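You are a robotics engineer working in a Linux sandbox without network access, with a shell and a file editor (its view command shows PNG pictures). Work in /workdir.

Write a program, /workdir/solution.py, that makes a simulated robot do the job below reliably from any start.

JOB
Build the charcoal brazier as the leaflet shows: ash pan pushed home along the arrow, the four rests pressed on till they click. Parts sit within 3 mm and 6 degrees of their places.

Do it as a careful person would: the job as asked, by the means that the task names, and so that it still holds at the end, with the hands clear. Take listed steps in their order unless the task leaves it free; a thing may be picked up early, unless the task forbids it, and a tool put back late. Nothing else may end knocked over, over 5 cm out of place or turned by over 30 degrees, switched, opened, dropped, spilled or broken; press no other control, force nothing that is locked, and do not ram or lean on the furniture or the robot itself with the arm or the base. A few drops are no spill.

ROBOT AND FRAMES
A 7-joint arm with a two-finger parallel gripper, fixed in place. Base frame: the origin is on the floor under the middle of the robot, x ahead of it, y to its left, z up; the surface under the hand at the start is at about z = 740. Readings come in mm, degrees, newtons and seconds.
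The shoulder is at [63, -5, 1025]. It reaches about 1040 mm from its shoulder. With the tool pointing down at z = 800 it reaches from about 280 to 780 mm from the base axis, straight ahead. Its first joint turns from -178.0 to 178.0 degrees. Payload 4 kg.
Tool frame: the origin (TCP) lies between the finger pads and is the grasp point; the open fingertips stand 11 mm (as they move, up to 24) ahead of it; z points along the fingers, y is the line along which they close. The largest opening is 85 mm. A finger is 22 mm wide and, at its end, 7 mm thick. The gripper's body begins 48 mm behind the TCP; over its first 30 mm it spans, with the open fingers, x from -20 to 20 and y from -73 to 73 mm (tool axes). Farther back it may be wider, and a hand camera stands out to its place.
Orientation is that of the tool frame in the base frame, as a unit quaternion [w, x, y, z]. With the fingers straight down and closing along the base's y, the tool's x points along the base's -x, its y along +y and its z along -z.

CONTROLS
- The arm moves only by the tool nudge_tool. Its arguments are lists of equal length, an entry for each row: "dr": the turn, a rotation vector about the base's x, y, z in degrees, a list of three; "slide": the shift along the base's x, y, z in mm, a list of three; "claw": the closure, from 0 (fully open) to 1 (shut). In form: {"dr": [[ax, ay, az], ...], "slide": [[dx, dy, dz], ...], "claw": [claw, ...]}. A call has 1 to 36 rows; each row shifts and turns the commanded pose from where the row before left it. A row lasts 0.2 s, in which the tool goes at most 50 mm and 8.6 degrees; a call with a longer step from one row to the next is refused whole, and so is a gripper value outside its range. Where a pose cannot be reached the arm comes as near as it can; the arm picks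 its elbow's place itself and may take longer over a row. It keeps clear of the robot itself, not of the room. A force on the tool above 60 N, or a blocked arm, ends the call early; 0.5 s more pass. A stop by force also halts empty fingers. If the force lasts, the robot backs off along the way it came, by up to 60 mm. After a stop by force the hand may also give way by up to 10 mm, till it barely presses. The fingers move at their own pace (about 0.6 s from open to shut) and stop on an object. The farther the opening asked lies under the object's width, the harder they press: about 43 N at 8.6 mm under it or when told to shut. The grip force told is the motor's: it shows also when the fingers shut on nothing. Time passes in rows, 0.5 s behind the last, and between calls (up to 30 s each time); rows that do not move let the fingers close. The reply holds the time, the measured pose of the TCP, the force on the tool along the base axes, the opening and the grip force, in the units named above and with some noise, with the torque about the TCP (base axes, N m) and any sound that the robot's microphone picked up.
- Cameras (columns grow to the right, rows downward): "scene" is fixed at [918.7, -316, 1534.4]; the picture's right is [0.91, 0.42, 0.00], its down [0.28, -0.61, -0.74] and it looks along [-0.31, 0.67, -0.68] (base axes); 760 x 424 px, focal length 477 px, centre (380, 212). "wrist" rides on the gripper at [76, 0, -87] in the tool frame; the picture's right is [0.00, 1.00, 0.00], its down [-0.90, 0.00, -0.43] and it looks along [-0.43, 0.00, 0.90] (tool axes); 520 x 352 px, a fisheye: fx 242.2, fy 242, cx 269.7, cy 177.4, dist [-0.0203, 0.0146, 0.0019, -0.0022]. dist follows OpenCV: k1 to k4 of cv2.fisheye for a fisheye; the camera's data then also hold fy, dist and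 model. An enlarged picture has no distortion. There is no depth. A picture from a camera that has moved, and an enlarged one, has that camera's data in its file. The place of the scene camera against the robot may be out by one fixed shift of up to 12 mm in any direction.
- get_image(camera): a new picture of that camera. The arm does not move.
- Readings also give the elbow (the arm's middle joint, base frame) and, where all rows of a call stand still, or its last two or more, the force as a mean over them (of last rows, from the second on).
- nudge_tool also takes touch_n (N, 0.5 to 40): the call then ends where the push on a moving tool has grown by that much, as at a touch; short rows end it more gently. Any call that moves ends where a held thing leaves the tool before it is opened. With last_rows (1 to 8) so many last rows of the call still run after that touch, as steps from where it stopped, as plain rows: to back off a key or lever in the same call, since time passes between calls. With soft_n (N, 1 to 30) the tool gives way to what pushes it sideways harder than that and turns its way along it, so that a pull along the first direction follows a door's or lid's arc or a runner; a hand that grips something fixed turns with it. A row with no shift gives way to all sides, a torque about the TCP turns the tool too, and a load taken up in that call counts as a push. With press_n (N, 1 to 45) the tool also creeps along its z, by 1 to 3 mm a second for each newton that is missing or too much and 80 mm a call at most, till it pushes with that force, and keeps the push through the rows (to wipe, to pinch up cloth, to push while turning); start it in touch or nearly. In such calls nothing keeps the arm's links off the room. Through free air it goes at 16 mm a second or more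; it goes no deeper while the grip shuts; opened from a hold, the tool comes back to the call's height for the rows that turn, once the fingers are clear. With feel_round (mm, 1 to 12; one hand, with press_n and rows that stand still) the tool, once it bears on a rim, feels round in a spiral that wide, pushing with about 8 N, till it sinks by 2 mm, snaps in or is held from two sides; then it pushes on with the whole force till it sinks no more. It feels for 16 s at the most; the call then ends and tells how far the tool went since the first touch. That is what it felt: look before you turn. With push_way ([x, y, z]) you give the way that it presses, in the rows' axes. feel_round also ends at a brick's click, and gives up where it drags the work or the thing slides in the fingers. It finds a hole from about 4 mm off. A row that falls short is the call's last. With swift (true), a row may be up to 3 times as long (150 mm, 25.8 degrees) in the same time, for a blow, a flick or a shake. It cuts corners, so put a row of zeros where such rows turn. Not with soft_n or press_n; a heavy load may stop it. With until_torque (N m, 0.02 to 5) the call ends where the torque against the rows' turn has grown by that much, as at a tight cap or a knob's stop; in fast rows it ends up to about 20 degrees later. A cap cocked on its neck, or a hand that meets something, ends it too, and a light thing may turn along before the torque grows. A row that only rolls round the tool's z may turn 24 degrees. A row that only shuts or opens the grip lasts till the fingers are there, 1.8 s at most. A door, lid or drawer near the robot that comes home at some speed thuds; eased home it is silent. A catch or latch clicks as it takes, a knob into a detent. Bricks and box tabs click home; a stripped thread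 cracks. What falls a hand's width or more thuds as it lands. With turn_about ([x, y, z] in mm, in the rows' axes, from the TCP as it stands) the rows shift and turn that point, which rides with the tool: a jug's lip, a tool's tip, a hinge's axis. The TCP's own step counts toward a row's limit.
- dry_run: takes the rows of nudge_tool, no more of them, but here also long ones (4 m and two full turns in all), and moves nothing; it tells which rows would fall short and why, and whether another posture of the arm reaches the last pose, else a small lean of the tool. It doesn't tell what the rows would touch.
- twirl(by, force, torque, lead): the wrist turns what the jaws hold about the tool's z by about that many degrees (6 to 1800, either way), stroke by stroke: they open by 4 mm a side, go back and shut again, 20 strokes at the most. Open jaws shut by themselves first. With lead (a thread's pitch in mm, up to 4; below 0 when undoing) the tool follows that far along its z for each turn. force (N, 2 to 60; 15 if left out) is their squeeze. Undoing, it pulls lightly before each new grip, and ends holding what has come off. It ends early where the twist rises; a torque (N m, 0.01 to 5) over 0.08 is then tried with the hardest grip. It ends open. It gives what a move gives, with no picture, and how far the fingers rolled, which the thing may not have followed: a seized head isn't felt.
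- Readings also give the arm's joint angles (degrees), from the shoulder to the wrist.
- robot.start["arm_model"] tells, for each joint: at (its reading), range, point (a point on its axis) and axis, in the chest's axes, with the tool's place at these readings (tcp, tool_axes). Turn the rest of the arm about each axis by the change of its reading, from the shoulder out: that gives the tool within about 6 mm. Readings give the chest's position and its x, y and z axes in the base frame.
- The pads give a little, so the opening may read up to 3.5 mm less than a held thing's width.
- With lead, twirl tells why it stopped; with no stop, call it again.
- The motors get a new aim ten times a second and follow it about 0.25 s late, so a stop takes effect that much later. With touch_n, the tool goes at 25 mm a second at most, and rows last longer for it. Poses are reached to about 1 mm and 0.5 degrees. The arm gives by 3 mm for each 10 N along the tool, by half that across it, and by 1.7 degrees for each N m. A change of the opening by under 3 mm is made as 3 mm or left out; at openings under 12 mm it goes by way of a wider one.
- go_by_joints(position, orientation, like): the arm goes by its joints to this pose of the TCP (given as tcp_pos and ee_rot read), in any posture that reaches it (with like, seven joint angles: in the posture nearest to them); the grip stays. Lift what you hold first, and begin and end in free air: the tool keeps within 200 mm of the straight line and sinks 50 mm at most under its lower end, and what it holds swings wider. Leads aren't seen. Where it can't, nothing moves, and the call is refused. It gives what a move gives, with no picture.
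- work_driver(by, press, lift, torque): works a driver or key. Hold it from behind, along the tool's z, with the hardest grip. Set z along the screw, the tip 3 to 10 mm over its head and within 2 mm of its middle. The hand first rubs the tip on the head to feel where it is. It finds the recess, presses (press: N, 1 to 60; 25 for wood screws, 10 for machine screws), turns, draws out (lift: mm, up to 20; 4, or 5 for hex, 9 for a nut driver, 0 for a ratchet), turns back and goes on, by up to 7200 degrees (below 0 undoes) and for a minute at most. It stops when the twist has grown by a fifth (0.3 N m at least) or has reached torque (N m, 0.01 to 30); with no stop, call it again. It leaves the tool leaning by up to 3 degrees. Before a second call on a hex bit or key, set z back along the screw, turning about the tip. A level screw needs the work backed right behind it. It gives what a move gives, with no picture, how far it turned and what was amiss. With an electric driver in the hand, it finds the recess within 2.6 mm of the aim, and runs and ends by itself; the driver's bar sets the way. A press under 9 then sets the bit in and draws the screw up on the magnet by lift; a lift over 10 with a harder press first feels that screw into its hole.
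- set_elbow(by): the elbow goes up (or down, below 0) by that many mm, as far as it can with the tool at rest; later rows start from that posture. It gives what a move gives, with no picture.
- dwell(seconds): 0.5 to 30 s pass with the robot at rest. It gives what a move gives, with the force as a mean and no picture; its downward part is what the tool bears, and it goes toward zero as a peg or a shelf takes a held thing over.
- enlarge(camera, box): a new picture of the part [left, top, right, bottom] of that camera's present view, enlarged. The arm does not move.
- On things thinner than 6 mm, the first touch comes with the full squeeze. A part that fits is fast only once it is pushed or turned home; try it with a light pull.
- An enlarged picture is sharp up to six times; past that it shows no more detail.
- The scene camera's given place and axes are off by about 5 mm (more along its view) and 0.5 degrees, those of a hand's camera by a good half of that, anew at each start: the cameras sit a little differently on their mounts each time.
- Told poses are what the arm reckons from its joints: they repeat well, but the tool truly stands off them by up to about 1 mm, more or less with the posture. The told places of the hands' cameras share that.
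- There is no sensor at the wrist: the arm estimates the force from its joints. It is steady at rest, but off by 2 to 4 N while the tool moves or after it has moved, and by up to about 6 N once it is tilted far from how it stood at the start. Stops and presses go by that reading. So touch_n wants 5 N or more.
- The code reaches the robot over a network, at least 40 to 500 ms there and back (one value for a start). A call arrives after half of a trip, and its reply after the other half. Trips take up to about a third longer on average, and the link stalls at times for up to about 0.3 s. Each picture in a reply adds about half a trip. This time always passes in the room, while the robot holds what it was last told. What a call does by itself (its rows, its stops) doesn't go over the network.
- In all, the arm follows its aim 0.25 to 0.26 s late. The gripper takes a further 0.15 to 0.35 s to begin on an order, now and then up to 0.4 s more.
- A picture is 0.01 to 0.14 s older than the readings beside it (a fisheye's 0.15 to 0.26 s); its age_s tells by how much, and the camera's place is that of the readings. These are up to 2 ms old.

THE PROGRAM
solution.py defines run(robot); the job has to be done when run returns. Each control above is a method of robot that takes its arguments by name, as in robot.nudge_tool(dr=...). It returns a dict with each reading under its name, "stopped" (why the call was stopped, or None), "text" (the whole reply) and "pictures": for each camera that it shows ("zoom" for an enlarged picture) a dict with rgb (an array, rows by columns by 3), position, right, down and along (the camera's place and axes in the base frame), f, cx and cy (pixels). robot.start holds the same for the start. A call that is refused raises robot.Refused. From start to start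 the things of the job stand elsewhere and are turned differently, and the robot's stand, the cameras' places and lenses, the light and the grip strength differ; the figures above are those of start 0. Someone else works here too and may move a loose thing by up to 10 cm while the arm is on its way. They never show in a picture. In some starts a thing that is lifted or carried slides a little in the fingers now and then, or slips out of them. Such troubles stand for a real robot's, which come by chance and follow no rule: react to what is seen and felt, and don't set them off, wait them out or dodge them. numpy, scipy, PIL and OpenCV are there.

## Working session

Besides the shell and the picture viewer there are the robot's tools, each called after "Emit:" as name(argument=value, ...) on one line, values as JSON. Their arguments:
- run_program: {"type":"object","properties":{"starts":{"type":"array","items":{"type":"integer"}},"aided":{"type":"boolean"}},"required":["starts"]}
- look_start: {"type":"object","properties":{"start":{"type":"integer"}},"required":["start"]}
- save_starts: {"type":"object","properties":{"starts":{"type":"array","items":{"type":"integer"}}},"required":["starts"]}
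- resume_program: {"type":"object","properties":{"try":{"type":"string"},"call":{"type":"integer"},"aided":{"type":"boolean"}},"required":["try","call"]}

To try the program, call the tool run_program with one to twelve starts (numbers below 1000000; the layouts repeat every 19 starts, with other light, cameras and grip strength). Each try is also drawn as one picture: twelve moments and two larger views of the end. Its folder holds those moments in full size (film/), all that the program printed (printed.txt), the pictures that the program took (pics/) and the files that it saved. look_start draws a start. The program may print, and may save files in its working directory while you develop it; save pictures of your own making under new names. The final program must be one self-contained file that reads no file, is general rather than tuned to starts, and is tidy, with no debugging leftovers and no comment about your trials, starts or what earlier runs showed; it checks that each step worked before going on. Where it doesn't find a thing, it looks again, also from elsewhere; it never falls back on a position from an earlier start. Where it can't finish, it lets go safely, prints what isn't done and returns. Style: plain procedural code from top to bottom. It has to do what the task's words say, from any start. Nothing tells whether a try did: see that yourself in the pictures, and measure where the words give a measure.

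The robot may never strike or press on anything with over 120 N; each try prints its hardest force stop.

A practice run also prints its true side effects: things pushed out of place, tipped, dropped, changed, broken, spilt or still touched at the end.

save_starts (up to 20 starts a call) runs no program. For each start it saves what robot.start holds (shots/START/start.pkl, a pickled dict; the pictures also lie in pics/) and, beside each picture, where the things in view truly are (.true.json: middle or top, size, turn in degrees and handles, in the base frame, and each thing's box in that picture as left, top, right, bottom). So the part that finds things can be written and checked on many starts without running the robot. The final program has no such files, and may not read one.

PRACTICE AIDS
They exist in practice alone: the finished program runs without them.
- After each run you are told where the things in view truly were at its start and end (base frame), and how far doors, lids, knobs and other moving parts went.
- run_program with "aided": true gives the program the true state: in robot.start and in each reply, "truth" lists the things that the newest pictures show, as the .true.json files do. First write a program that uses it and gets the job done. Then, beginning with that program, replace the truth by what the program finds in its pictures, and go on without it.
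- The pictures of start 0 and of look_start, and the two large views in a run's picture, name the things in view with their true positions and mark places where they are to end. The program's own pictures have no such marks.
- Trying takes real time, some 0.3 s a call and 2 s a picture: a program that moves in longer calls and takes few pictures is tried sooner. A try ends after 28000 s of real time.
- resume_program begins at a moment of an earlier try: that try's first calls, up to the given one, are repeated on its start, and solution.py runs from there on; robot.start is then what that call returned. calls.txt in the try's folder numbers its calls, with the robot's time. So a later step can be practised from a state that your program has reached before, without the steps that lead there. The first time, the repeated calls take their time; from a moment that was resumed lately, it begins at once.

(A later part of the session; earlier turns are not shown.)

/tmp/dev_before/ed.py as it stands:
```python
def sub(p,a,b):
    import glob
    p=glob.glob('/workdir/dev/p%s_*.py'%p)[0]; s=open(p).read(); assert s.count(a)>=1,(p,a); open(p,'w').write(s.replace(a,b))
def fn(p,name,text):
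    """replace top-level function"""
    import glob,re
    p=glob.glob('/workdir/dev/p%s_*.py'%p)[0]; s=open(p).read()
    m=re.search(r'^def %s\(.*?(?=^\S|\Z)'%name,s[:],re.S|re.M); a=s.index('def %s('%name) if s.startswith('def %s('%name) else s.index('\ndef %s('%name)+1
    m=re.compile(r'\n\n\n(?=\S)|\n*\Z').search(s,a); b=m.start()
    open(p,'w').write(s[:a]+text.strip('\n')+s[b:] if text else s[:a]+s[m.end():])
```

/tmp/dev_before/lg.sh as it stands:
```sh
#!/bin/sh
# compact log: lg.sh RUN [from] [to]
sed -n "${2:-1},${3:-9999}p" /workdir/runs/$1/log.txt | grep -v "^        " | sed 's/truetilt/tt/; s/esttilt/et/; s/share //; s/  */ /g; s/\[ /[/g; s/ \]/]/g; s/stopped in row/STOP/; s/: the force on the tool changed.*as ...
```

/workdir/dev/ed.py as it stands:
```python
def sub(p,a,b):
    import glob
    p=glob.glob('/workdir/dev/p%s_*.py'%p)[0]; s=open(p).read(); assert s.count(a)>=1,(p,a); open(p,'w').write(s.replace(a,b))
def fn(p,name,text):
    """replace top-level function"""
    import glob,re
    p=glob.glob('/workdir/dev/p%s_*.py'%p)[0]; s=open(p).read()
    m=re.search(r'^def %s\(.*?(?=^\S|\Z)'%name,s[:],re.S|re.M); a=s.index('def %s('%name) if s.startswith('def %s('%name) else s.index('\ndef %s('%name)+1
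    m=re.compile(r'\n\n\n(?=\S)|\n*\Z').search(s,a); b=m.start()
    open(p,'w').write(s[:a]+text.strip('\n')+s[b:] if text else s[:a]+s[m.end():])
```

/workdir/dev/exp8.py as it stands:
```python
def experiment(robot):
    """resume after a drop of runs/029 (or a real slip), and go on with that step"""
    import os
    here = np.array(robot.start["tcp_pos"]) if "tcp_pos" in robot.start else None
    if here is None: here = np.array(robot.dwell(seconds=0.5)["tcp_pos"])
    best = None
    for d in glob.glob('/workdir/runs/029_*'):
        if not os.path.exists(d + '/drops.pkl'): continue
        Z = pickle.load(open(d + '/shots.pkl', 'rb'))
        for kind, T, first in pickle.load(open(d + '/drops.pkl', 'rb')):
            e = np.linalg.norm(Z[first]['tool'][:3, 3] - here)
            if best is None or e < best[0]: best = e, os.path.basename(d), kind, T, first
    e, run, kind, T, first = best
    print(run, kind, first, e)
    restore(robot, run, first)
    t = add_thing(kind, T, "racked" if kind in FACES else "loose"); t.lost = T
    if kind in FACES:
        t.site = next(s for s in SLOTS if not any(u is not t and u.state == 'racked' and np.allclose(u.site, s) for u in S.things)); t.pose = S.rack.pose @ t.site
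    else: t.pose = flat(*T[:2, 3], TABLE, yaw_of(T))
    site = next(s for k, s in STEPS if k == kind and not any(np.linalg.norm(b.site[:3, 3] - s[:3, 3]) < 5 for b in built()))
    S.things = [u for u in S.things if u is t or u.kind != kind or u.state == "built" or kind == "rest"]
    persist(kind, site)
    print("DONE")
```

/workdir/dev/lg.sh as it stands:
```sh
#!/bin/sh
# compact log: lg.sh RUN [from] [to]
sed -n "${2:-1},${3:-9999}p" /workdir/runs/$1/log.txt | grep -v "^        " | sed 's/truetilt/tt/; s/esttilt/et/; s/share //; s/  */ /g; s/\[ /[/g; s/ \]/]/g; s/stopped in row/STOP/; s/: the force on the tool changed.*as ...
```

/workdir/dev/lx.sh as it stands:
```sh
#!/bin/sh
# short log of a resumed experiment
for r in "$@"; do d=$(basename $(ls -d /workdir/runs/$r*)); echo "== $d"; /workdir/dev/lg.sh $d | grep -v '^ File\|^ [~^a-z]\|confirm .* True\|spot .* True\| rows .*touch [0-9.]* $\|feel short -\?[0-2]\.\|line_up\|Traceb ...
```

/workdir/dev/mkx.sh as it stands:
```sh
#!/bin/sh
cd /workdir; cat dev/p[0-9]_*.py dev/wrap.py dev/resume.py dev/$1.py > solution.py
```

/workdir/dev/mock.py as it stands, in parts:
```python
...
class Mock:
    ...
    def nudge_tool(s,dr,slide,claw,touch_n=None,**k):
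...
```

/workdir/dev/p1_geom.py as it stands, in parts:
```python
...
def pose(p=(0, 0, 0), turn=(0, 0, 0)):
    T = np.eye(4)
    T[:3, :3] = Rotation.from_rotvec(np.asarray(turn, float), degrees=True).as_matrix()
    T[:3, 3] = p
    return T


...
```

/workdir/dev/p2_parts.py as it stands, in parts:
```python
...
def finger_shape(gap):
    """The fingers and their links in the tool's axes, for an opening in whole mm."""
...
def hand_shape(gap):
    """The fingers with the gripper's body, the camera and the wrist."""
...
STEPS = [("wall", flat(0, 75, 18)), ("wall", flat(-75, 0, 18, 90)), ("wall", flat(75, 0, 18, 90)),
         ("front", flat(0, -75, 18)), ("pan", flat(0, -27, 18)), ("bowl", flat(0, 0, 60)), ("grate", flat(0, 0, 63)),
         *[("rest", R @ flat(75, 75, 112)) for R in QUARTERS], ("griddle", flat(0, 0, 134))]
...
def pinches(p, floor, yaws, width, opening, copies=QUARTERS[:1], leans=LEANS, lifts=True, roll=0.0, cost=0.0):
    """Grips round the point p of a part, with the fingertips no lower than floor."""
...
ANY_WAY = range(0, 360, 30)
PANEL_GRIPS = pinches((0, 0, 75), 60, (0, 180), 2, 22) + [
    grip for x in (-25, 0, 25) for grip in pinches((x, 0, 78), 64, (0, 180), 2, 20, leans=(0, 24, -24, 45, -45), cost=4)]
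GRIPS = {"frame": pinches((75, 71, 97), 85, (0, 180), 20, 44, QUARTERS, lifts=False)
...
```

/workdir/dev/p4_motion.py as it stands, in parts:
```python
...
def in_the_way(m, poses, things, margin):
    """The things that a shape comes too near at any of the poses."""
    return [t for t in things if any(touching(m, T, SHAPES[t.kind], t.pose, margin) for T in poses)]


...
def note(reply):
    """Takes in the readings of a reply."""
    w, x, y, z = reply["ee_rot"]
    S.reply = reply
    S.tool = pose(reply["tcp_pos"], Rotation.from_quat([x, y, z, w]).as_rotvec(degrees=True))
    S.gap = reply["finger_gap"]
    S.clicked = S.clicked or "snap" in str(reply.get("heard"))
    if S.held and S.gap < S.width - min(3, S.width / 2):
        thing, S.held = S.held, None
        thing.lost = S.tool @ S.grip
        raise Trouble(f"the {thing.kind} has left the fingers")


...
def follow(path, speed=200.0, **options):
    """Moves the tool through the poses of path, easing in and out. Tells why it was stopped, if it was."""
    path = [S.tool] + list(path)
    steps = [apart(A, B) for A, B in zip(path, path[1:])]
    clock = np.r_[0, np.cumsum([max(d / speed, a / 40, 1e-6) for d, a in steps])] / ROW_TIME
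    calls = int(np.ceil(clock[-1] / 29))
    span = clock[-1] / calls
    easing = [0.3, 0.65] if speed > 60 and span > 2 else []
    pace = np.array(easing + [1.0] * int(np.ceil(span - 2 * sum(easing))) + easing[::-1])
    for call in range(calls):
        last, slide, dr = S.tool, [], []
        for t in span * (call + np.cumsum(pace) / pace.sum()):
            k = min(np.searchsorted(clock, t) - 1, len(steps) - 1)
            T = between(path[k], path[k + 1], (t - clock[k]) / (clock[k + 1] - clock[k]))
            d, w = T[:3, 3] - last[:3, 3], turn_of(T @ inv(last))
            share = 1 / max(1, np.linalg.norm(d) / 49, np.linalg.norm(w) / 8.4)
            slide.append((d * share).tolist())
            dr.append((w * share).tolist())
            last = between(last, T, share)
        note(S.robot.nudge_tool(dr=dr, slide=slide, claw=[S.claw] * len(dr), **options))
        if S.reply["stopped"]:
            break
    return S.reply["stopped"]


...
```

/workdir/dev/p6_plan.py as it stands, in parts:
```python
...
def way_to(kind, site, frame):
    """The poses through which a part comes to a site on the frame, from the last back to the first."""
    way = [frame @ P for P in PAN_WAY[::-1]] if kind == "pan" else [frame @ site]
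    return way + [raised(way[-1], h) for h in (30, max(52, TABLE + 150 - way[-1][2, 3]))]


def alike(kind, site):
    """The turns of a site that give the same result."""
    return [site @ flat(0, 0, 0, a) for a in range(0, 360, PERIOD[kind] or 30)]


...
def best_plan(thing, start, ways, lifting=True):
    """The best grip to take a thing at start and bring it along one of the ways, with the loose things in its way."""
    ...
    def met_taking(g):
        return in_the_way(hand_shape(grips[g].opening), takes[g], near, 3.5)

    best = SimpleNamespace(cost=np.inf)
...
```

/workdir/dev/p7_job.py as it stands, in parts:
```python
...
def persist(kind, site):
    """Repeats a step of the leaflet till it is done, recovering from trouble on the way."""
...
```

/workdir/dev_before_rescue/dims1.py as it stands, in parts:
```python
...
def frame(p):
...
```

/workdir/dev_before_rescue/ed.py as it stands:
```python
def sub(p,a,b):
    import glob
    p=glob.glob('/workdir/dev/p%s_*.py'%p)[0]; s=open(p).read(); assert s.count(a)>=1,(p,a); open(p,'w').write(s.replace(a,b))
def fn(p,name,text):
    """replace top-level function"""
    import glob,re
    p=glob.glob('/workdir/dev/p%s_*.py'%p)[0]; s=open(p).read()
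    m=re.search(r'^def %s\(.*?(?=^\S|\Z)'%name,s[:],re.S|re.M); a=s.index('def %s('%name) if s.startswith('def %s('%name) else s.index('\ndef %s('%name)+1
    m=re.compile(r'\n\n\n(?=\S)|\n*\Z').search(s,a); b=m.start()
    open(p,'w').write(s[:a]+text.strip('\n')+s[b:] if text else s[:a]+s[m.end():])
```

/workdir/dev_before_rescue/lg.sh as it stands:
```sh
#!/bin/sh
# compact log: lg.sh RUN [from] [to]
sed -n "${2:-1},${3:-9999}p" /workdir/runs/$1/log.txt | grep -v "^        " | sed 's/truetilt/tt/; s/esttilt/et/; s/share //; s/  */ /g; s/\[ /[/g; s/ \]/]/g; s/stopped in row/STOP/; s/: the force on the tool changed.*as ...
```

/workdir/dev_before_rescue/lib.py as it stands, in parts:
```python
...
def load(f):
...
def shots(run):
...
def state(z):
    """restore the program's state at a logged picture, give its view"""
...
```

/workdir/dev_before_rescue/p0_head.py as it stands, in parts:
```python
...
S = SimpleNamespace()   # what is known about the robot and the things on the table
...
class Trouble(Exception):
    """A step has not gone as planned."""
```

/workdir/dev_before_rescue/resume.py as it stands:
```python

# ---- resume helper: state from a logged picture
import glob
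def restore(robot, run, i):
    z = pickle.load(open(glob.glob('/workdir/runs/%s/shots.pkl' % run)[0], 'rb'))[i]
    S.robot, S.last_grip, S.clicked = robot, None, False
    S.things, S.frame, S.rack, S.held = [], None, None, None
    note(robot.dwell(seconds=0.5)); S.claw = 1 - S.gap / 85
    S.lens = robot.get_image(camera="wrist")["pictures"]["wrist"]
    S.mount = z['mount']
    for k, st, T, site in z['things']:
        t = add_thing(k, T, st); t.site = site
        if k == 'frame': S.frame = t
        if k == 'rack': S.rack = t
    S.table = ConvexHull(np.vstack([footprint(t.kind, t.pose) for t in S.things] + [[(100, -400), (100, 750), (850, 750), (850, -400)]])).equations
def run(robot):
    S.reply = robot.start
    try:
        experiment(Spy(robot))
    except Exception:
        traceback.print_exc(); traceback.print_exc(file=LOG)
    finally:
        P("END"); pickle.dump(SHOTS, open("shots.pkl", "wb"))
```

Emit:
resume_program(try="029_start64", call=86, aided=true)

```text
start 64: the program ran to its end; ended at 410 s after 124 calls; force stops 0; side effects: brazier left is still touched; brazier back is still touched; picture: runs/038_start64/film.png
truly, at the start (base frame, mm): brazier frame middle [507.0, 187.0, 803.0], turned 131.0 degrees; brazier front middle [271.0, 243.0, 793.0], turned -45.0 degrees; brazier wall middle [299.0, 271.0, 793.0], turned -45.0 degrees; brazier wall middle [330.0, 302.0, 793.0], turned -45.0 degrees; brazier wall middle [358.0, 330.0, 793.0], turned -45.0 degrees; ash pan middle [660.0, 42.0, 757.0], turned -46.0 degrees; fire bowl middle [547.0, 457.0, 775.0], turned -44.0 degrees; fire grate middle [773.0, -245.0, 756.0], turned 50.0 degrees; round griddle middle [869.0, -96.0, 760.0], turned -52.0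 degrees; griddle rest middle [395.0, 479.0, 755.0], turned -150.0 degrees; griddle rest middle [361.0, 398.0, 755.0], turned 54.0 degrees; griddle rest middle [306.0, 472.0, 755.0], turned -26.0 degrees; griddle rest middle [689.0, -62.0, 755.0], turned 59.0 degrees; charcoal brazier leaflet middle [878.0, 274.0, 873.0], turned -35.0 degrees
truly, at the end (base frame, mm): brazier frame middle [479.0, 153.0, 803.0], turned 135.0 degrees; brazier front middle [271.0, 243.0, 793.0], turned -45.0 degrees; brazier wall middle [337.0, 280.0, 811.0], turned -45.0 degrees; brazier wall middle [331.0, 301.0, 793.0], turned -45.0 degrees; brazier wall middle [425.0, 101.0, 803.0], turned -46.0 degrees; ash pan middle [660.0, 42.0, 757.0], turned -46.0 degrees; fire bowl middle [547.0, 457.0, 775.0], turned -44.0 degrees; fire grate middle [773.0, -245.0, 756.0], turned 50.0 degrees; round griddle middle [869.0, -96.0, 760.0], turned -52.0 degrees; griddle rest middle [395.0, 479.0, 755.0], turned -150.0 degrees; griddle rest middle [361.0, 398.0, 755.0], turned 54.0 degrees; griddle rest middle [689.0, -62.0, 755.0], turned 59.0 degrees
029_start64 wall 18 0.3000000000000303
Trying again: the fingers have not closed on the wall
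Trying again: the fingers have not closed on the wall
Trying again: the fingers have not closed on the wall
Trying again: the fingers have not closed on the wall
Trying again: the fingers have not closed on the wall
Trying again: the fingers have not closed on the wall
Trying again: the fingers have not closed on the wall
Trying again: the fingers have not closed on the wall
Trying again: the fingers have not closed on the wall
Trying again: the fingers have not closed on the wall
Traceback (most recent call last):
  File "solution.py", line 2073, in run
    experiment(Spy(robot))
    ~~~~~~~~~~^^^^^^^^^^^^
  File "solution.py", line 2100, in experiment
    persist(kind, site)
    ~~~~~~~^^^^^^^^^^^^
  File "solution.py", line 1925, in persist
    if install(kind, site):
       ~~~~~~~^^^^^^^^^^^^
  File "solution.py", line 2000, in g
    r = f(*a, **k)
  File "solution.py", line 1888, in install
    site = fetch(kind, site)
  File "solution.py", line 1853, in fetch
    elif not make_room(plan) and grasp(part, plan.grip):
                                 ~~~~~^^^^^^^^^^^^^^^^^
  File "solution.py", line 2035, in grasp
    S.first = inv(g.pose); return _grasp(t, g)
                                  ~~~~~~^^^^^^
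  File "solution.py", line 2000, in g
    r = f(*a, **k)
  File "solution.py", line 1555, in grasp
    close_on(thing, grip)
    ~~~~~~~~^^^^^^^^^^^^^
  File "solution.py", line 2039, in close_on
    try: _close_on(t, g)
         ~~~~~~~~~^^^^^^
  File "solution.py", line 1562, in close_on
    raise Trouble(f"the fingers have not closed on the {thing.kind}")
<run_path>.Trouble: the fingers have not closed on the wall
```

```bash
cd /workdir; dev/lx.sh 037 038
```

```text
== 037_start58
 195 install ======== wall #2
 195 find_fallen #2 pic0
 229 settle wall astray pic5 0.88 at [340.1 495.5 762.6] err [-0.9 -0.5 0.6] yaw -0.4 tt 62 et 61.8
 247 shift #23 wall scoop 85mm 63deg blockers []
 264 close_on gap 4.3 tool tilt 21 at [-32. -0. 96.]
 264 put_in_rack #32
 266 !! move #33 the wall has left the fingers
 266 #34 rows 1 tcp [342.3 458.6 976.8] F [-1. -1. 1.4] gap 31.9 touch None thud
 268 install ======== wall #34
 268 find_fallen #34 pic8
 301 settle wall astray pic13 0.98 at [306.9 518.7 756.3] err [-0.1 -0.3 -0.7] yaw 0.1 tt 70 et 70.1
 323 !! plan_rerack #55 the wall lies where the fingers can't get hold of it
 323 install ======== wall #55
 323 !! plan_rerack #55 the wall lies where the fingers can't get hold of it
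 323 install ======== wall #55
 323 !! plan_rerack #55 the wall lies where the fingers can't get hold of it
 323 install ======== wall #55
 323 !! plan_rerack #55 the wall lies where the fingers can't get hold of it
 323 install ======== wall #55
 323 !! plan_rerack #55 the wall lies where the fingers can't get hold of it
 323 install ======== wall #55
 323 !! plan_rerack #55 the wall lies where the fingers can't get hold of it
 323 install ======== wall #55
 323 !! plan_rerack #55 the wall lies where the fingers can't get hold of it
 323 install ======== wall #55
 323 !! plan_rerack #55 the wall lies where the fingers can't get hold of it
== 038_start64
 156 install ======== wall #2
 156 find_fallen #2 pic0
 191 settle wall astray pic5 0.87 at [334.8 279.3 810.5] err [-1.2 0.3 1.5] yaw -0.1 tt 26 et 26.9
 229 close_on gap 9.1 tool tilt 25 at [0. 0. 84.]
 229 !! grasp #32 the fingers have not closed on the wall
 233 install ======== wall #34
 252 close_on gap 8.8 tool tilt 25 at [0. 0. 84.]
 252 !! grasp #42 the fingers have not closed on the wall
 255 install ======== wall #44
 270 close_on gap 8.4 tool tilt 23 at [0. 0. 84.]
 270 !! grasp #53 the fingers have not closed on the wall
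 273 install ======== wall #55
 291 close_on gap 9.1 tool tilt 25 at [0. 0. 84.]
 291 !! grasp #63 the fingers have not closed on the wall
 295 install ======== wall #65
 308 close_on gap 9.1 tool tilt 28 at [-2.3 0. 85.8]
 308 !! grasp #73 the fingers have not closed on the wall
 312 install ======== wall #75
 331 close_on gap 8.8 tool tilt 29 at [2.3 -0. 85.8]
 331 !! grasp #83 the fingers have not closed on the wall
 335 install ======== wall #85
 349 close_on gap 9.4 tool tilt 29 at [-2.3 0. 85.8]
 349 !! grasp #93 the fingers have not closed on the wall
 353 install ======== wall #95
 372 close_on gap 8.8 tool tilt 26 at [2.3 0. 85.8]
 372 !! grasp #104 the fingers have not closed on the wall
```

```bash
cd /workdir && export OMP_NUM_THREADS=1 && python - <<'E'
import sys; sys.path.insert(0,'dev')
from ed import *
sub(4,'''    """Takes in the readings of a reply."""''','''    """Takes in the readings of a reply. Tells why its call was stopped, if it was."""''')
sub(4,'''    if S.held and S.gap < S.width - min(3, S.width / 2):
        thing, S.held = S.held, None
        thing.lost = S.tool @ S.grip
        raise Trouble(f"the {thing.kind} has left the fingers")
''','''    if S.held and S.gap < 1:
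        thing, S.held = S.held, None
        thing.lost = S.tool @ S.grip
        raise Trouble(f"the {thing.kind} has left the fingers")
    if S.held and S.gap < S.width - 1.5:    # the fingers are closing further, maybe on nothing
        S.width = S.gap
        note(S.robot.dwell(seconds=0.5))
    return reply.get("stopped")
''')
sub(4,'''        note(S.robot.nudge_tool(dr=dr, slide=slide, claw=[S.claw] * len(dr), **options))
        if S.reply["stopped"]:
            break
    return S.reply["stopped"]
''','''        stopped = note(S.robot.nudge_tool(dr=dr, slide=slide, claw=[S.claw] * len(dr), **options))
        if stopped:
            break
    return stopped
''')
sub(2,'''PANEL_GRIPS = pinches((0, 0, 75), 60, (0, 180), 2, 22) + [
    grip for x in (-25, 0, 25) for grip in pinches((x, 0, 78), 64, (0, 180), 2, 20, leans=(0, 24, -24, 45, -45), cost=4)]''',
'''# A panel is taken by the middle of its top edge; further along it, or less deeply, only where it has to be.
PANEL_GRIPS = pinches((0, 0, 75), 60, (0, 180), 2, 22) + [
    grip for x, floor, cost in ((0, 64, 4), (25, 64, 4), (-25, 64, 4), (0, 80, 8), (40, 78, 9), (-40, 78, 9))
    for grip in pinches((x, 0, 78), floor, (0, 180), 2, 20, leans=(0, 24, -24, 45, -45) if floor < 70 else (0,), cost=cost)]''')
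s=open('dev/exp8.py').read().replace('''    S.things = [u for u in S.things if u is t or u.kind != kind or u.state == "built" or kind == "rest"]\n''','').replace('''    persist(kind, site)
''','''    try: persist(kind, site)
    except Trouble as e: print("FAILED", e); return
''')
open('dev/exp8.py','w').write(s)
E
dev/mkx.sh exp8
```

```text
(no output)
```

Emit:
resume_program(try="029_start64", call=86, aided=true)

```text
start 64: the program ran to its end; ended at 426 s after 125 calls; force stops 0; side effects: brazier left is still touched; brazier back is still touched; picture: runs/039_start64/film.png
truly, at the start (base frame, mm): brazier frame middle [507.0, 187.0, 803.0], turned 131.0 degrees; brazier front middle [271.0, 243.0, 793.0], turned -45.0 degrees; brazier wall middle [299.0, 271.0, 793.0], turned -45.0 degrees; brazier wall middle [330.0, 302.0, 793.0], turned -45.0 degrees; brazier wall middle [358.0, 330.0, 793.0], turned -45.0 degrees; ash pan middle [660.0, 42.0, 757.0], turned -46.0 degrees; fire bowl middle [547.0, 457.0, 775.0], turned -44.0 degrees; fire grate middle [773.0, -245.0, 756.0], turned 50.0 degrees; round griddle middle [869.0, -96.0, 760.0], turned -52.0 degrees; griddle rest middle [395.0, 479.0, 755.0], turned -150.0 degrees; griddle rest middle [361.0, 398.0, 755.0], turned 54.0 degrees; griddle rest middle [306.0, 472.0, 755.0], turned -26.0 degrees; griddle rest middle [689.0, -62.0, 755.0], turned 59.0 degrees; charcoal brazier leaflet middle [878.0, 274.0, 873.0], turned -35.0 degrees
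truly, at the end (base frame, mm): brazier frame middle [479.0, 153.0, 803.0], turned 135.0 degrees; brazier front middle [271.0, 243.0, 793.0], turned -45.0 degrees; brazier wall middle [330.0, 273.0, 805.0], turned -45.0 degrees; brazier wall middle [330.0, 300.0, 793.0], turned -45.0 degrees; brazier wall middle [425.0, 101.0, 803.0], turned -46.0 degrees; ash pan middle [660.0, 42.0, 757.0], turned -46.0 degrees; fire bowl middle [547.0, 457.0, 775.0], turned -44.0 degrees; fire grate middle [773.0, -245.0, 756.0], turned 50.0 degrees; round griddle middle [869.0, -96.0, 760.0], turned -52.0 degrees; griddle rest middle [395.0, 479.0, 755.0], turned -150.0 degrees; griddle rest middle [361.0, 398.0, 755.0], turned 54.0 degrees; griddle rest middle [306.0, 472.0, 755.0], turned -26.0 degrees; griddle rest middle [689.0, -62.0, 755.0], turned 59.0 degrees
029_start64 wall 18 0.3000000000000303
Trying again: the fingers have not closed on the wall
Trying again: the fingers have not closed on the wall
Trying again: the fingers have not closed on the wall
Trying again: the fingers have not closed on the wall
Trying again: the fingers have not closed on the wall
Trying again: the fingers have not closed on the wall
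Trying again: the fingers have not closed on the wall
Trying again: the fingers have not closed on the wall
Trying again: the fingers have not closed on the wall
Trying again: the fingers have not closed on the wall
FAILED the fingers have not closed on the wall
```

Emit:
resume_program(try="023_start51", call=2)

```text
start 51: the program ran to its end; ended at 299 s after 150 calls; force stops 0; side effects: none; picture: runs/040_start51/film.png
truly, at the start (base frame, mm): brazier frame middle [530.0, 91.0, 803.0], turned -70.0 degrees; brazier front middle [263.0, 280.0, 793.0], turned -90.0 degrees; brazier wall middle [303.0, 280.0, 793.0], turned -90.0 degrees; brazier wall middle [347.0, 280.0, 793.0], turned -90.0 degrees; brazier wall middle [387.0, 280.0, 793.0], turned -90.0 degrees; ash pan middle [304.0, 63.0, 757.0], turned -41.0 degrees; fire bowl middle [623.0, 385.0, 775.0], turned -40.0 degrees; fire grate middle [310.0, -108.0, 756.0], turned 113.0 degrees; round griddle middle [490.0, -334.0, 760.0], turned 18.0 degrees; griddle rest middle [260.0, 430.0, 755.0], turned -31.0 degrees; griddle rest middle [414.0, 496.0, 755.0], turned 19.0 degrees; griddle rest middle [465.0, 528.0, 755.0], turned 65.0 degrees; griddle rest middle [471.0, -111.0, 755.0], turned 174.0 degrees
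truly, at the end (base frame, mm): brazier frame middle [553.0, 31.0, 803.0], turned -71.0 degrees; brazier front middle [263.0, 280.0, 793.0], turned -90.0 degrees; brazier wall middle [303.0, 280.0, 793.0], turned -90.0 degrees; brazier wall middle [624.0, 55.0, 803.0], turned -71.0 degrees; brazier wall middle [387.0, 280.0, 793.0], turned -90.0 degrees; ash pan middle [304.0, 63.0, 757.0], turned -41.0 degrees; fire bowl middle [623.0, 385.0, 775.0], turned -40.0 degrees; fire grate middle [291.0, -152.0, 756.0], turned 116.0 degrees; round griddle middle [490.0, -334.0, 760.0], turned 18.0 degrees; griddle rest middle [471.0, -111.0, 755.0], turned 174.0 degrees; charcoal brazier leaflet middle [789.0, -148.0, 873.0], turned -86.0 degrees
029_start63 wall 27 108.3827015717913
Trying again: the wall is not where it was left
DONE
```

```bash
cd /workdir; dev/lx.sh 039; dev/lg.sh 023_start51 | grep -B6 -A3 "left the fingers"; dev/lg.sh 022_start45 | grep -B2 -A1 "left the fingers"; dev/lg.sh 022_start46 | grep -B2 -A1 "left the fingers"
```

```text
== 039_start64
 156 install ======== wall #2
 156 find_fallen #2 pic0
 191 settle wall astray pic5 0.87 at [334.5 279.8 809.4] err [-1.5 0.8 0.4] yaw 0.1 tt 26 et 28.3
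 228 close_on gap 9.4 tool tilt 27 at [0. 0. 84.]
 228 !! grasp #31 the fingers have not closed on the wall
 232 install ======== wall #33
 251 close_on gap 9.4 tool tilt 27 at [0. 0. 84.]
 251 !! grasp #41 the fingers have not closed on the wall
 255 install ======== wall #43
 274 close_on gap 9.4 tool tilt 27 at [0. 0. 84.]
 274 !! grasp #51 the fingers have not closed on the wall
 277 install ======== wall #53
 297 close_on gap 8.4 tool tilt 26 at [0. 0. 84.]
 297 !! grasp #62 the fingers have not closed on the wall
 300 install ======== wall #64
 318 close_on gap 9.1 tool tilt 31 at [-2.3 0. 85.8]
 318 !! grasp #72 the fingers have not closed on the wall
 321 install ======== wall #74
 340 close_on gap 9.1 tool tilt 31 at [2.3 -0. 85.8]
 340 !! grasp #82 the fingers have not closed on the wall
 343 install ======== wall #84
 362 close_on gap 10.8 tool tilt 32 at [2.3 0. 85.8]
 362 !! grasp #92 the fingers have not closed on the wall
 365 install ======== wall #94
 384 close_on gap 10.8 tool tilt 31 at [-2.3 0. 85.8]
 384 !! grasp #103 the fingers have not closed on the wall
 303 spot bowl True pic43 [0.71, 0.71] err [-0.5 0.9 -0.] yaw 0.7 tt 0 et 0.0
 304 #219 rows 9 tcp [489. 410.6 817.5] F [-1.1 -0.9 2.] gap 23.9 touch 13.0 
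 306 feel short -0.3
 308 grasp bowl True gap 3.9 lean 0 j1-az 13 j2 52 j7 30 F 20
 310 gauge pic44 [0.77, 0.77] moved [0.8 0.3 2. 1.5 0.1 -0.1] err [-0.7 1.2 -0.8] yaw -0.2 tt 2 et 2.2 TRUEoff [0.3 0.4 3.4]
 310 line_up #223
 316 !! move #226 the bowl has left the fingers
 316 recover #226
 318 seek #227
 321 spot bowl False pic45 [0.21] err [-45. -94. -98.] yaw -15.0 tt 39 et 0.0
 103 line_up #55
 105 #57 rows 8 tcp [416.8 163.2 970.6] F [-2.1 0. 0.2] gap 0.0 touch None STOP 6: the held thing left the tool; the commande thud
 107 !! move #57 the wall has left the fingers
 107 recover #57
 158 line_up #87
 158 #88 rows 6 tcp [285.9 398.7 970.] F [-1.3 -0.5 0.1] gap 0.0 touch None STOP 6: the held thing left the tool; the commande thud
 161 !! move #88 the wall has left the fingers
 161 recover #88
```

```bash
cd /workdir && export OMP_NUM_THREADS=1 && python - <<'E'
import sys; sys.path.insert(0,'dev')
from ed import *
sub(6,'''        return in_the_way(hand_shape(grips[g].opening), takes[g], near, 3.5)
''','''        return (in_the_way(hand_shape(grips[g].opening), takes[g], near, 3.5)
                or in_the_way(finger_shape(grips[g].width), takes[g, :1], near, 2))
''')
s=open('dev/exp8.py').read()
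s=s.replace("    e, run, kind, T, first = best\n","""    e, run, kind, T, first = best
    if e > 1:
        for run in ('023_start51', '022_start45', '022_start46'):
            Z = pickle.load(open('/workdir/runs/%s/shots.pkl' % run, 'rb'))
            call = {'023_start51': 226, '022_start45': 57, '022_start46': 88}[run]
            i = max(k for k, z in enumerate(Z) if z['call'] < call)
            if run == WHICH[round(robot.start['time_s'])]: break
        restore(robot, run, i); z = Z[i]; kind = z['held']
        t = min((u for u in S.things if u.kind == kind and u.state != 'built'), key=lambda u: np.linalg.norm((u.pose - z['tool'] @ z['grip'])[:2, 3]))
        t.lost = S.tool @ z['grip']; print(run, kind, t.lost[:3, 3])
        return go(kind)
""").replace("    site = next(s for k, s in STEPS","    go(kind)\nWHICH = {k: r for r, t in (('023_start51', 316), ('022_start45', 107), ('022_start46', 161)) for k in range(t - 6, t + 6)}\ndef go(kind):\n    site = next(s for k, s in STEPS")
open('dev/exp8.py','w').write(s)
E
dev/mkx.sh exp8; python - <<'E'
exec(open('/workdir/dev/lib.py').read())
Z=shots('039_start64'); v=state(Z[7]); t=[u for u in S.things if u.state=='astray'][0]
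p=best_plan(t,t.pose,[way_to('wall',s,S.frame.pose) for s in alike('wall',STEPS[1][1])]); print(p and (p.grip.pose[:3,3],p.cost,p.grip.lean))
E
grep -n "226\|227" runs/023_start51/calls.txt | head -3
```

```text
(array([  0.,   0., 104.]), np.float64(8.457040651787493), 0)
161:161 227.0 s nudge_tool
226:226 315.7 s nudge_tool
227:227 317.9 s nudge_tool
```

Emit:
resume_program(try="023_start51", call=226, aided=true)

```text
start 51: the program ran to its end; ended at 484 s after 103 calls; force stops 0; side effects: none; picture: runs/041_start51/film.png
truly, at the start (base frame, mm): brazier frame middle [530.0, 91.0, 803.0], turned -70.0 degrees; brazier front middle [263.0, 280.0, 793.0], turned -90.0 degrees; brazier wall middle [303.0, 280.0, 793.0], turned -90.0 degrees; brazier wall middle [347.0, 280.0, 793.0], turned -90.0 degrees; brazier wall middle [387.0, 280.0, 793.0], turned -90.0 degrees; ash pan middle [304.0, 63.0, 757.0], turned -41.0 degrees; fire bowl middle [623.0, 385.0, 775.0], turned -40.0 degrees; fire grate middle [310.0, -108.0, 756.0], turned 113.0 degrees; round griddle middle [490.0, -334.0, 760.0], turned 18.0 degrees; griddle rest middle [260.0, 430.0, 755.0], turned -31.0 degrees; griddle rest middle [414.0, 496.0, 755.0], turned 19.0 degrees; griddle rest middle [465.0, 528.0, 755.0], turned 65.0 degrees; griddle rest middle [471.0, -111.0, 755.0], turned 174.0 degrees
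truly, at the end (base frame, mm): brazier frame middle [558.0, 70.0, 803.0], turned -88.0 degrees; brazier front middle [483.0, 67.0, 803.0], turned -88.0 degrees; brazier wall middle [560.0, -6.0, 803.0], turned -178.0 degrees; ash pan middle [529.0, 69.0, 775.0], turned -88.0 degrees; fire bowl middle [559.0, 70.0, 836.0], turned -88.0 degrees; fire grate middle [310.0, -108.0, 756.0], turned 113.0 degrees; round griddle middle [490.0, -334.0, 760.0], turned 18.0 degrees; griddle rest middle [260.0, 430.0, 755.0], turned -31.0 degrees; griddle rest middle [414.0, 496.0, 755.0], turned 19.0 degrees; griddle rest middle [465.0, 528.0, 755.0], turned 65.0 degrees; griddle rest middle [471.0, -111.0, 755.0], turned 174.0 degrees; charcoal brazier leaflet middle [789.0, -148.0, 873.0], turned -86.0 degrees
023_start51 bowl [527.   4. 894.]
Trying again: a move was stopped: stopped in row 3: the held thing left the tool; the commanded pose is now the measured one
Trying again: the bowl has slid too far in the fingers
DONE
```

Emit:
resume_program(try="022_start45", call=57, aided=true)

```text
start 45: the program ran to its end; ended at 186 s after 49 calls; force stops 0; side effects: none; picture: runs/042_start45/film.png
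truly, at the start (base frame, mm): brazier frame middle [507.0, 187.0, 803.0], turned 131.0 degrees; brazier front middle [271.0, 243.0, 793.0], turned -45.0 degrees; brazier wall middle [299.0, 271.0, 793.0], turned -45.0 degrees; brazier wall middle [330.0, 302.0, 793.0], turned -45.0 degrees; brazier wall middle [358.0, 330.0, 793.0], turned -45.0 degrees; ash pan middle [660.0, 42.0, 757.0], turned -46.0 degrees; fire bowl middle [547.0, 457.0, 775.0], turned -44.0 degrees; fire grate middle [773.0, -245.0, 756.0], turned 50.0 degrees; round griddle middle [869.0, -96.0, 760.0], turned -52.0 degrees; griddle rest middle [395.0, 479.0, 755.0], turned -150.0 degrees; griddle rest middle [361.0, 398.0, 755.0], turned 54.0 degrees; griddle rest middle [306.0, 472.0, 755.0], turned -26.0 degrees; griddle rest middle [689.0, -62.0, 755.0], turned 59.0 degrees
truly, at the end (base frame, mm): brazier frame middle [476.0, 152.0, 803.0], turned 132.0 degrees; brazier front middle [271.0, 243.0, 793.0], turned -45.0 degrees; brazier wall middle [299.0, 271.0, 793.0], turned -45.0 degrees; brazier wall middle [420.0, 102.0, 803.0], turned -48.0 degrees; brazier wall middle [532.0, 186.0, 805.0], turned 136.0 degrees; ash pan middle [660.0, 42.0, 757.0], turned -46.0 degrees; fire bowl middle [547.0, 457.0, 775.0], turned -44.0 degrees; fire grate middle [773.0, -245.0, 756.0], turned 50.0 degrees; round griddle middle [869.0, -96.0, 760.0], turned -52.0 degrees; griddle rest middle [395.0, 479.0, 755.0], turned -150.0 degrees; griddle rest middle [361.0, 398.0, 755.0], turned 54.0 degrees; griddle rest middle [306.0, 472.0, 755.0], turned -26.0 degrees; griddle rest middle [689.0, -62.0, 755.0], turned 59.0 degrees
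022_start45 wall [417.  163.6 886.3]
DONE
```

Emit:
resume_program(try="022_start46", call=88, aided=true)

```text
start 46: the program ran to its end; ended at 211 s after 23 calls; force stops 0; side effects: none; picture: runs/043_start46/film.png
truly, at the start (base frame, mm): brazier frame middle [514.0, 303.0, 803.0], turned -40.0 degrees; brazier front middle [200.0, 313.0, 793.0], turned -45.0 degrees; brazier wall middle [228.0, 342.0, 793.0], turned -45.0 degrees; brazier wall middle [259.0, 373.0, 793.0], turned -45.0 degrees; brazier wall middle [287.0, 401.0, 793.0], turned -45.0 degrees; ash pan middle [545.0, 66.0, 757.0], turned -42.0 degrees; fire bowl middle [378.0, 576.0, 775.0], turned 38.0 degrees; fire grate middle [606.0, -47.0, 756.0], turned -61.0 degrees; round griddle middle [801.0, 14.0, 760.0], turned 145.0 degrees; griddle rest middle [450.0, 463.0, 755.0], turned -36.0 degrees; griddle rest middle [418.0, 176.0, 755.0], turned -67.0 degrees; griddle rest middle [113.0, 537.0, 755.0], turned 126.0 degrees; griddle rest middle [647.0, -150.0, 755.0], turned 141.0 degrees
truly, at the end (base frame, mm): brazier frame middle [514.0, 303.0, 803.0], turned -40.0 degrees; brazier front middle [200.0, 313.0, 793.0], turned -45.0 degrees; brazier wall middle [562.0, 361.0, 803.0], turned -40.0 degrees; brazier wall middle [457.0, 352.0, 803.0], turned -131.0 degrees; brazier wall middle [252.0, 367.0, 769.0], turned -46.0 degrees; ash pan middle [545.0, 66.0, 757.0], turned -42.0 degrees; fire bowl middle [378.0, 576.0, 775.0], turned 38.0 degrees; fire grate middle [606.0, -47.0, 756.0], turned -61.0 degrees; round griddle middle [801.0, 14.0, 760.0], turned 145.0 degrees; griddle rest middle [450.0, 463.0, 755.0], turned -36.0 degrees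; griddle rest middle [418.0, 176.0, 755.0], turned -67.0 degrees; griddle rest middle [113.0, 537.0, 755.0], turned 126.0 degrees; griddle rest middle [647.0, -150.0, 755.0], turned 141.0 degrees
022_start46 wall [286.2 398.5 886.1]
Trying again: the wall lies where the fingers can't get hold of it
Trying again: the wall lies where the fingers can't get hold of it
Trying again: the wall lies where the fingers can't get hold of it
Trying again: the wall lies where the fingers can't get hold of it
Trying again: the wall lies where the fingers can't get hold of it
Trying again: the wall lies where the fingers can't get hold of it
Trying again: the wall lies where the fingers can't get hold of it
Trying again: the wall lies where the fingers can't get hold of it
Trying again: the wall lies where the fingers can't get hold of it
Trying again: the wall lies where the fingers can't get hold of it
FAILED the wall lies where the fingers can't get hold of it
```

```bash
cd /workdir; dev/lx.sh 041 042 043
```

```text
== 041_start51
 317 install ======== bowl #2
 317 find_fallen #2 pic0
 317 #3 rows 5 tcp [473.3 76.4 995.9] F [-0.1 -0.5 1.1] gap 0.0 touch None STOP 3: the held thing left the tool; the commande 
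 318 !! move #3 a move was stopped: STOP 3: the held thing left the tool; the commanded pose is now the measured one
 318 install ======== bowl #3
 318 find_fallen #3 pic0
 327 confirm frame False pic2 [0.16] err [-27.7 22. -2.] yaw 18.5 tt 0 et 0.0
 327 spot frame False pic2 [] err [-27.7 22. -2.] yaw 18.5 tt 0 et 0.0
 348 settle bowl astray pic5 0.8 at [573. 100.7 872.] err [0. 0.7 -1.] yaw -6.4 tt 39 et 38.8
 374 grasp bowl True gap 3.9 lean 0 j1-az 24 j2 24 j7 88 F 20
 376 gauge pic8 [0.77, 0.77] moved [-0.7 0.3 0.5 0.9 -0. 0.] err [0.2 1. -0.5] yaw -6.3 tt 39 et 39.3 TRUEoff [-1. 0.1 0.8]
 381 confirm frame False pic9 [0.13] err [-27.7 22. -2.] yaw 18.5 tt 0 et 0.0
 381 seek #39
 384 spot frame False pic10 [0.25, 0.27] err [-27.7 22. -2.] yaw 18.5 tt 0 et 0.0
 398 gauge pic13 [0.2, 0.28] moved [-0.7 0.3 0.5 0.9 -0. 0.] err [1.2 -6. 18.9] yaw -0.2 tt 11 et 0.2 TRUEoff [-1.7 -6.7 20.6]
 398 set_down #51
 404 feel short 3.8
 408 install ======== bowl #57
 408 find_fallen #57 pic14
 419 confirm frame False pic16 [0.43] err [0.2 0.6 -2.] yaw -0.2 tt 0 et 0.0
 419 spot frame False pic16 [] err [0.2 0.6 -2.] yaw -0.2 tt 0 et 0.0
 437 settle bowl astray pic19 0.75 at [585.8 66.8 863.8] err [0.8 0.8 -1.2] yaw 3.4 tt 30 et 29.5
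 462 grasp bowl True gap 3.9 lean 0 j1-az 18 j2 22 j7 31 F 20
 464 gauge pic22 [0.81, 0.81] moved [-0.9 -0.7 1.3 -1.1 0.1 -0.2] err [-0.4 0.7 -1.2] yaw 3.7 tt 30 et 30.1 TRUEoff [-0.6 1.3 2.3]
 472 gauge pic24 [0.7, 0.7] moved [-0.9 -0.8 1. -1.9 0.2 -0.1] err [0.5 1. -0.2] yaw 0.6 tt 1 et 0.7 TRUEoff [-1.4 1.6 3.5]
 484 sits True pic25 [0.83] off [-0.2 -0.8 -0.1 0.1 0.1 -0.1] | err [0.7 0.6 -1.1] yaw -0.2 tt 0 et 0.1
== 042_start45
 108 install ======== wall #2
 108 find_fallen #2 pic0
 137 settle wall astray pic5 0.93 at [531.9 186.6 806.4] err [-0.1 0.6 1.4] yaw 43.0 tt 90 et 89.9
 162 grasp wall True gap 1.9 lean 0 j1-az -8 j2 31 j7 -102 F 34
 164 gauge pic8 [0.84, 0.88] moved [0. -0.1 -0.2 -0. 0. 0.1] err [0.3 0.3 1.1] yaw -0.3 tt 0 et 0.1 TRUEoff [-0. 0.4 0.9]
 172 gauge pic10 [0.87, 0.9] moved [-0. 0.1 1.7 0. 0.1 0.] err [0.3 0.1 -1.4] yaw -0.6 tt 0 et 0.2 TRUEoff [-0.1 0.4 0.3]
 186 sits True pic11 [1.0] off [0.4 -0.3 1.3 0.1 0.1 0.] | err [0.6 -0. 1.3] yaw 0.4 tt 0 et 0.2
 186 END
== 043_start46
 163 install ======== wall #2
 163 find_fallen #2 pic0
 195 settle wall astray pic5 0.95 at [251.7 366.6 770.] err [-0.3 -0.4 1.] yaw 0.5 tt 90 et 89.7
 211 !! plan_rerack #23 the wall lies where the fingers can't get hold of it
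 211 install ======== wall #23
 211 !! plan_rerack #23 the wall lies where the fingers can't get hold of it
 211 install ======== wall #23
 211 !! plan_rerack #23 the wall lies where the fingers can't get hold of it
 211 install ======== wall #23
 211 !! plan_rerack #23 the wall lies where the fingers can't get hold of it
 211 install ======== wall #23
 211 !! plan_rerack #23 the wall lies where the fingers can't get hold of it
 211 install ======== wall #23
 211 !! plan_rerack #23 the wall lies where the fingers can't get hold of it
 211 install ======== wall #23
 211 !! plan_rerack #23 the wall lies where the fingers can't get hold of it
 211 install ======== wall #23
 211 !! plan_rerack #23 the wall lies where the fingers can't get hold of it
 211 install ======== wall #23
 211 !! plan_rerack #23 the wall lies where the fingers can't get hold of it
 211 install ======== wall #23
 211 !! plan_rerack #23 the wall lies where the fingers can't get hold of it
 211 END
```

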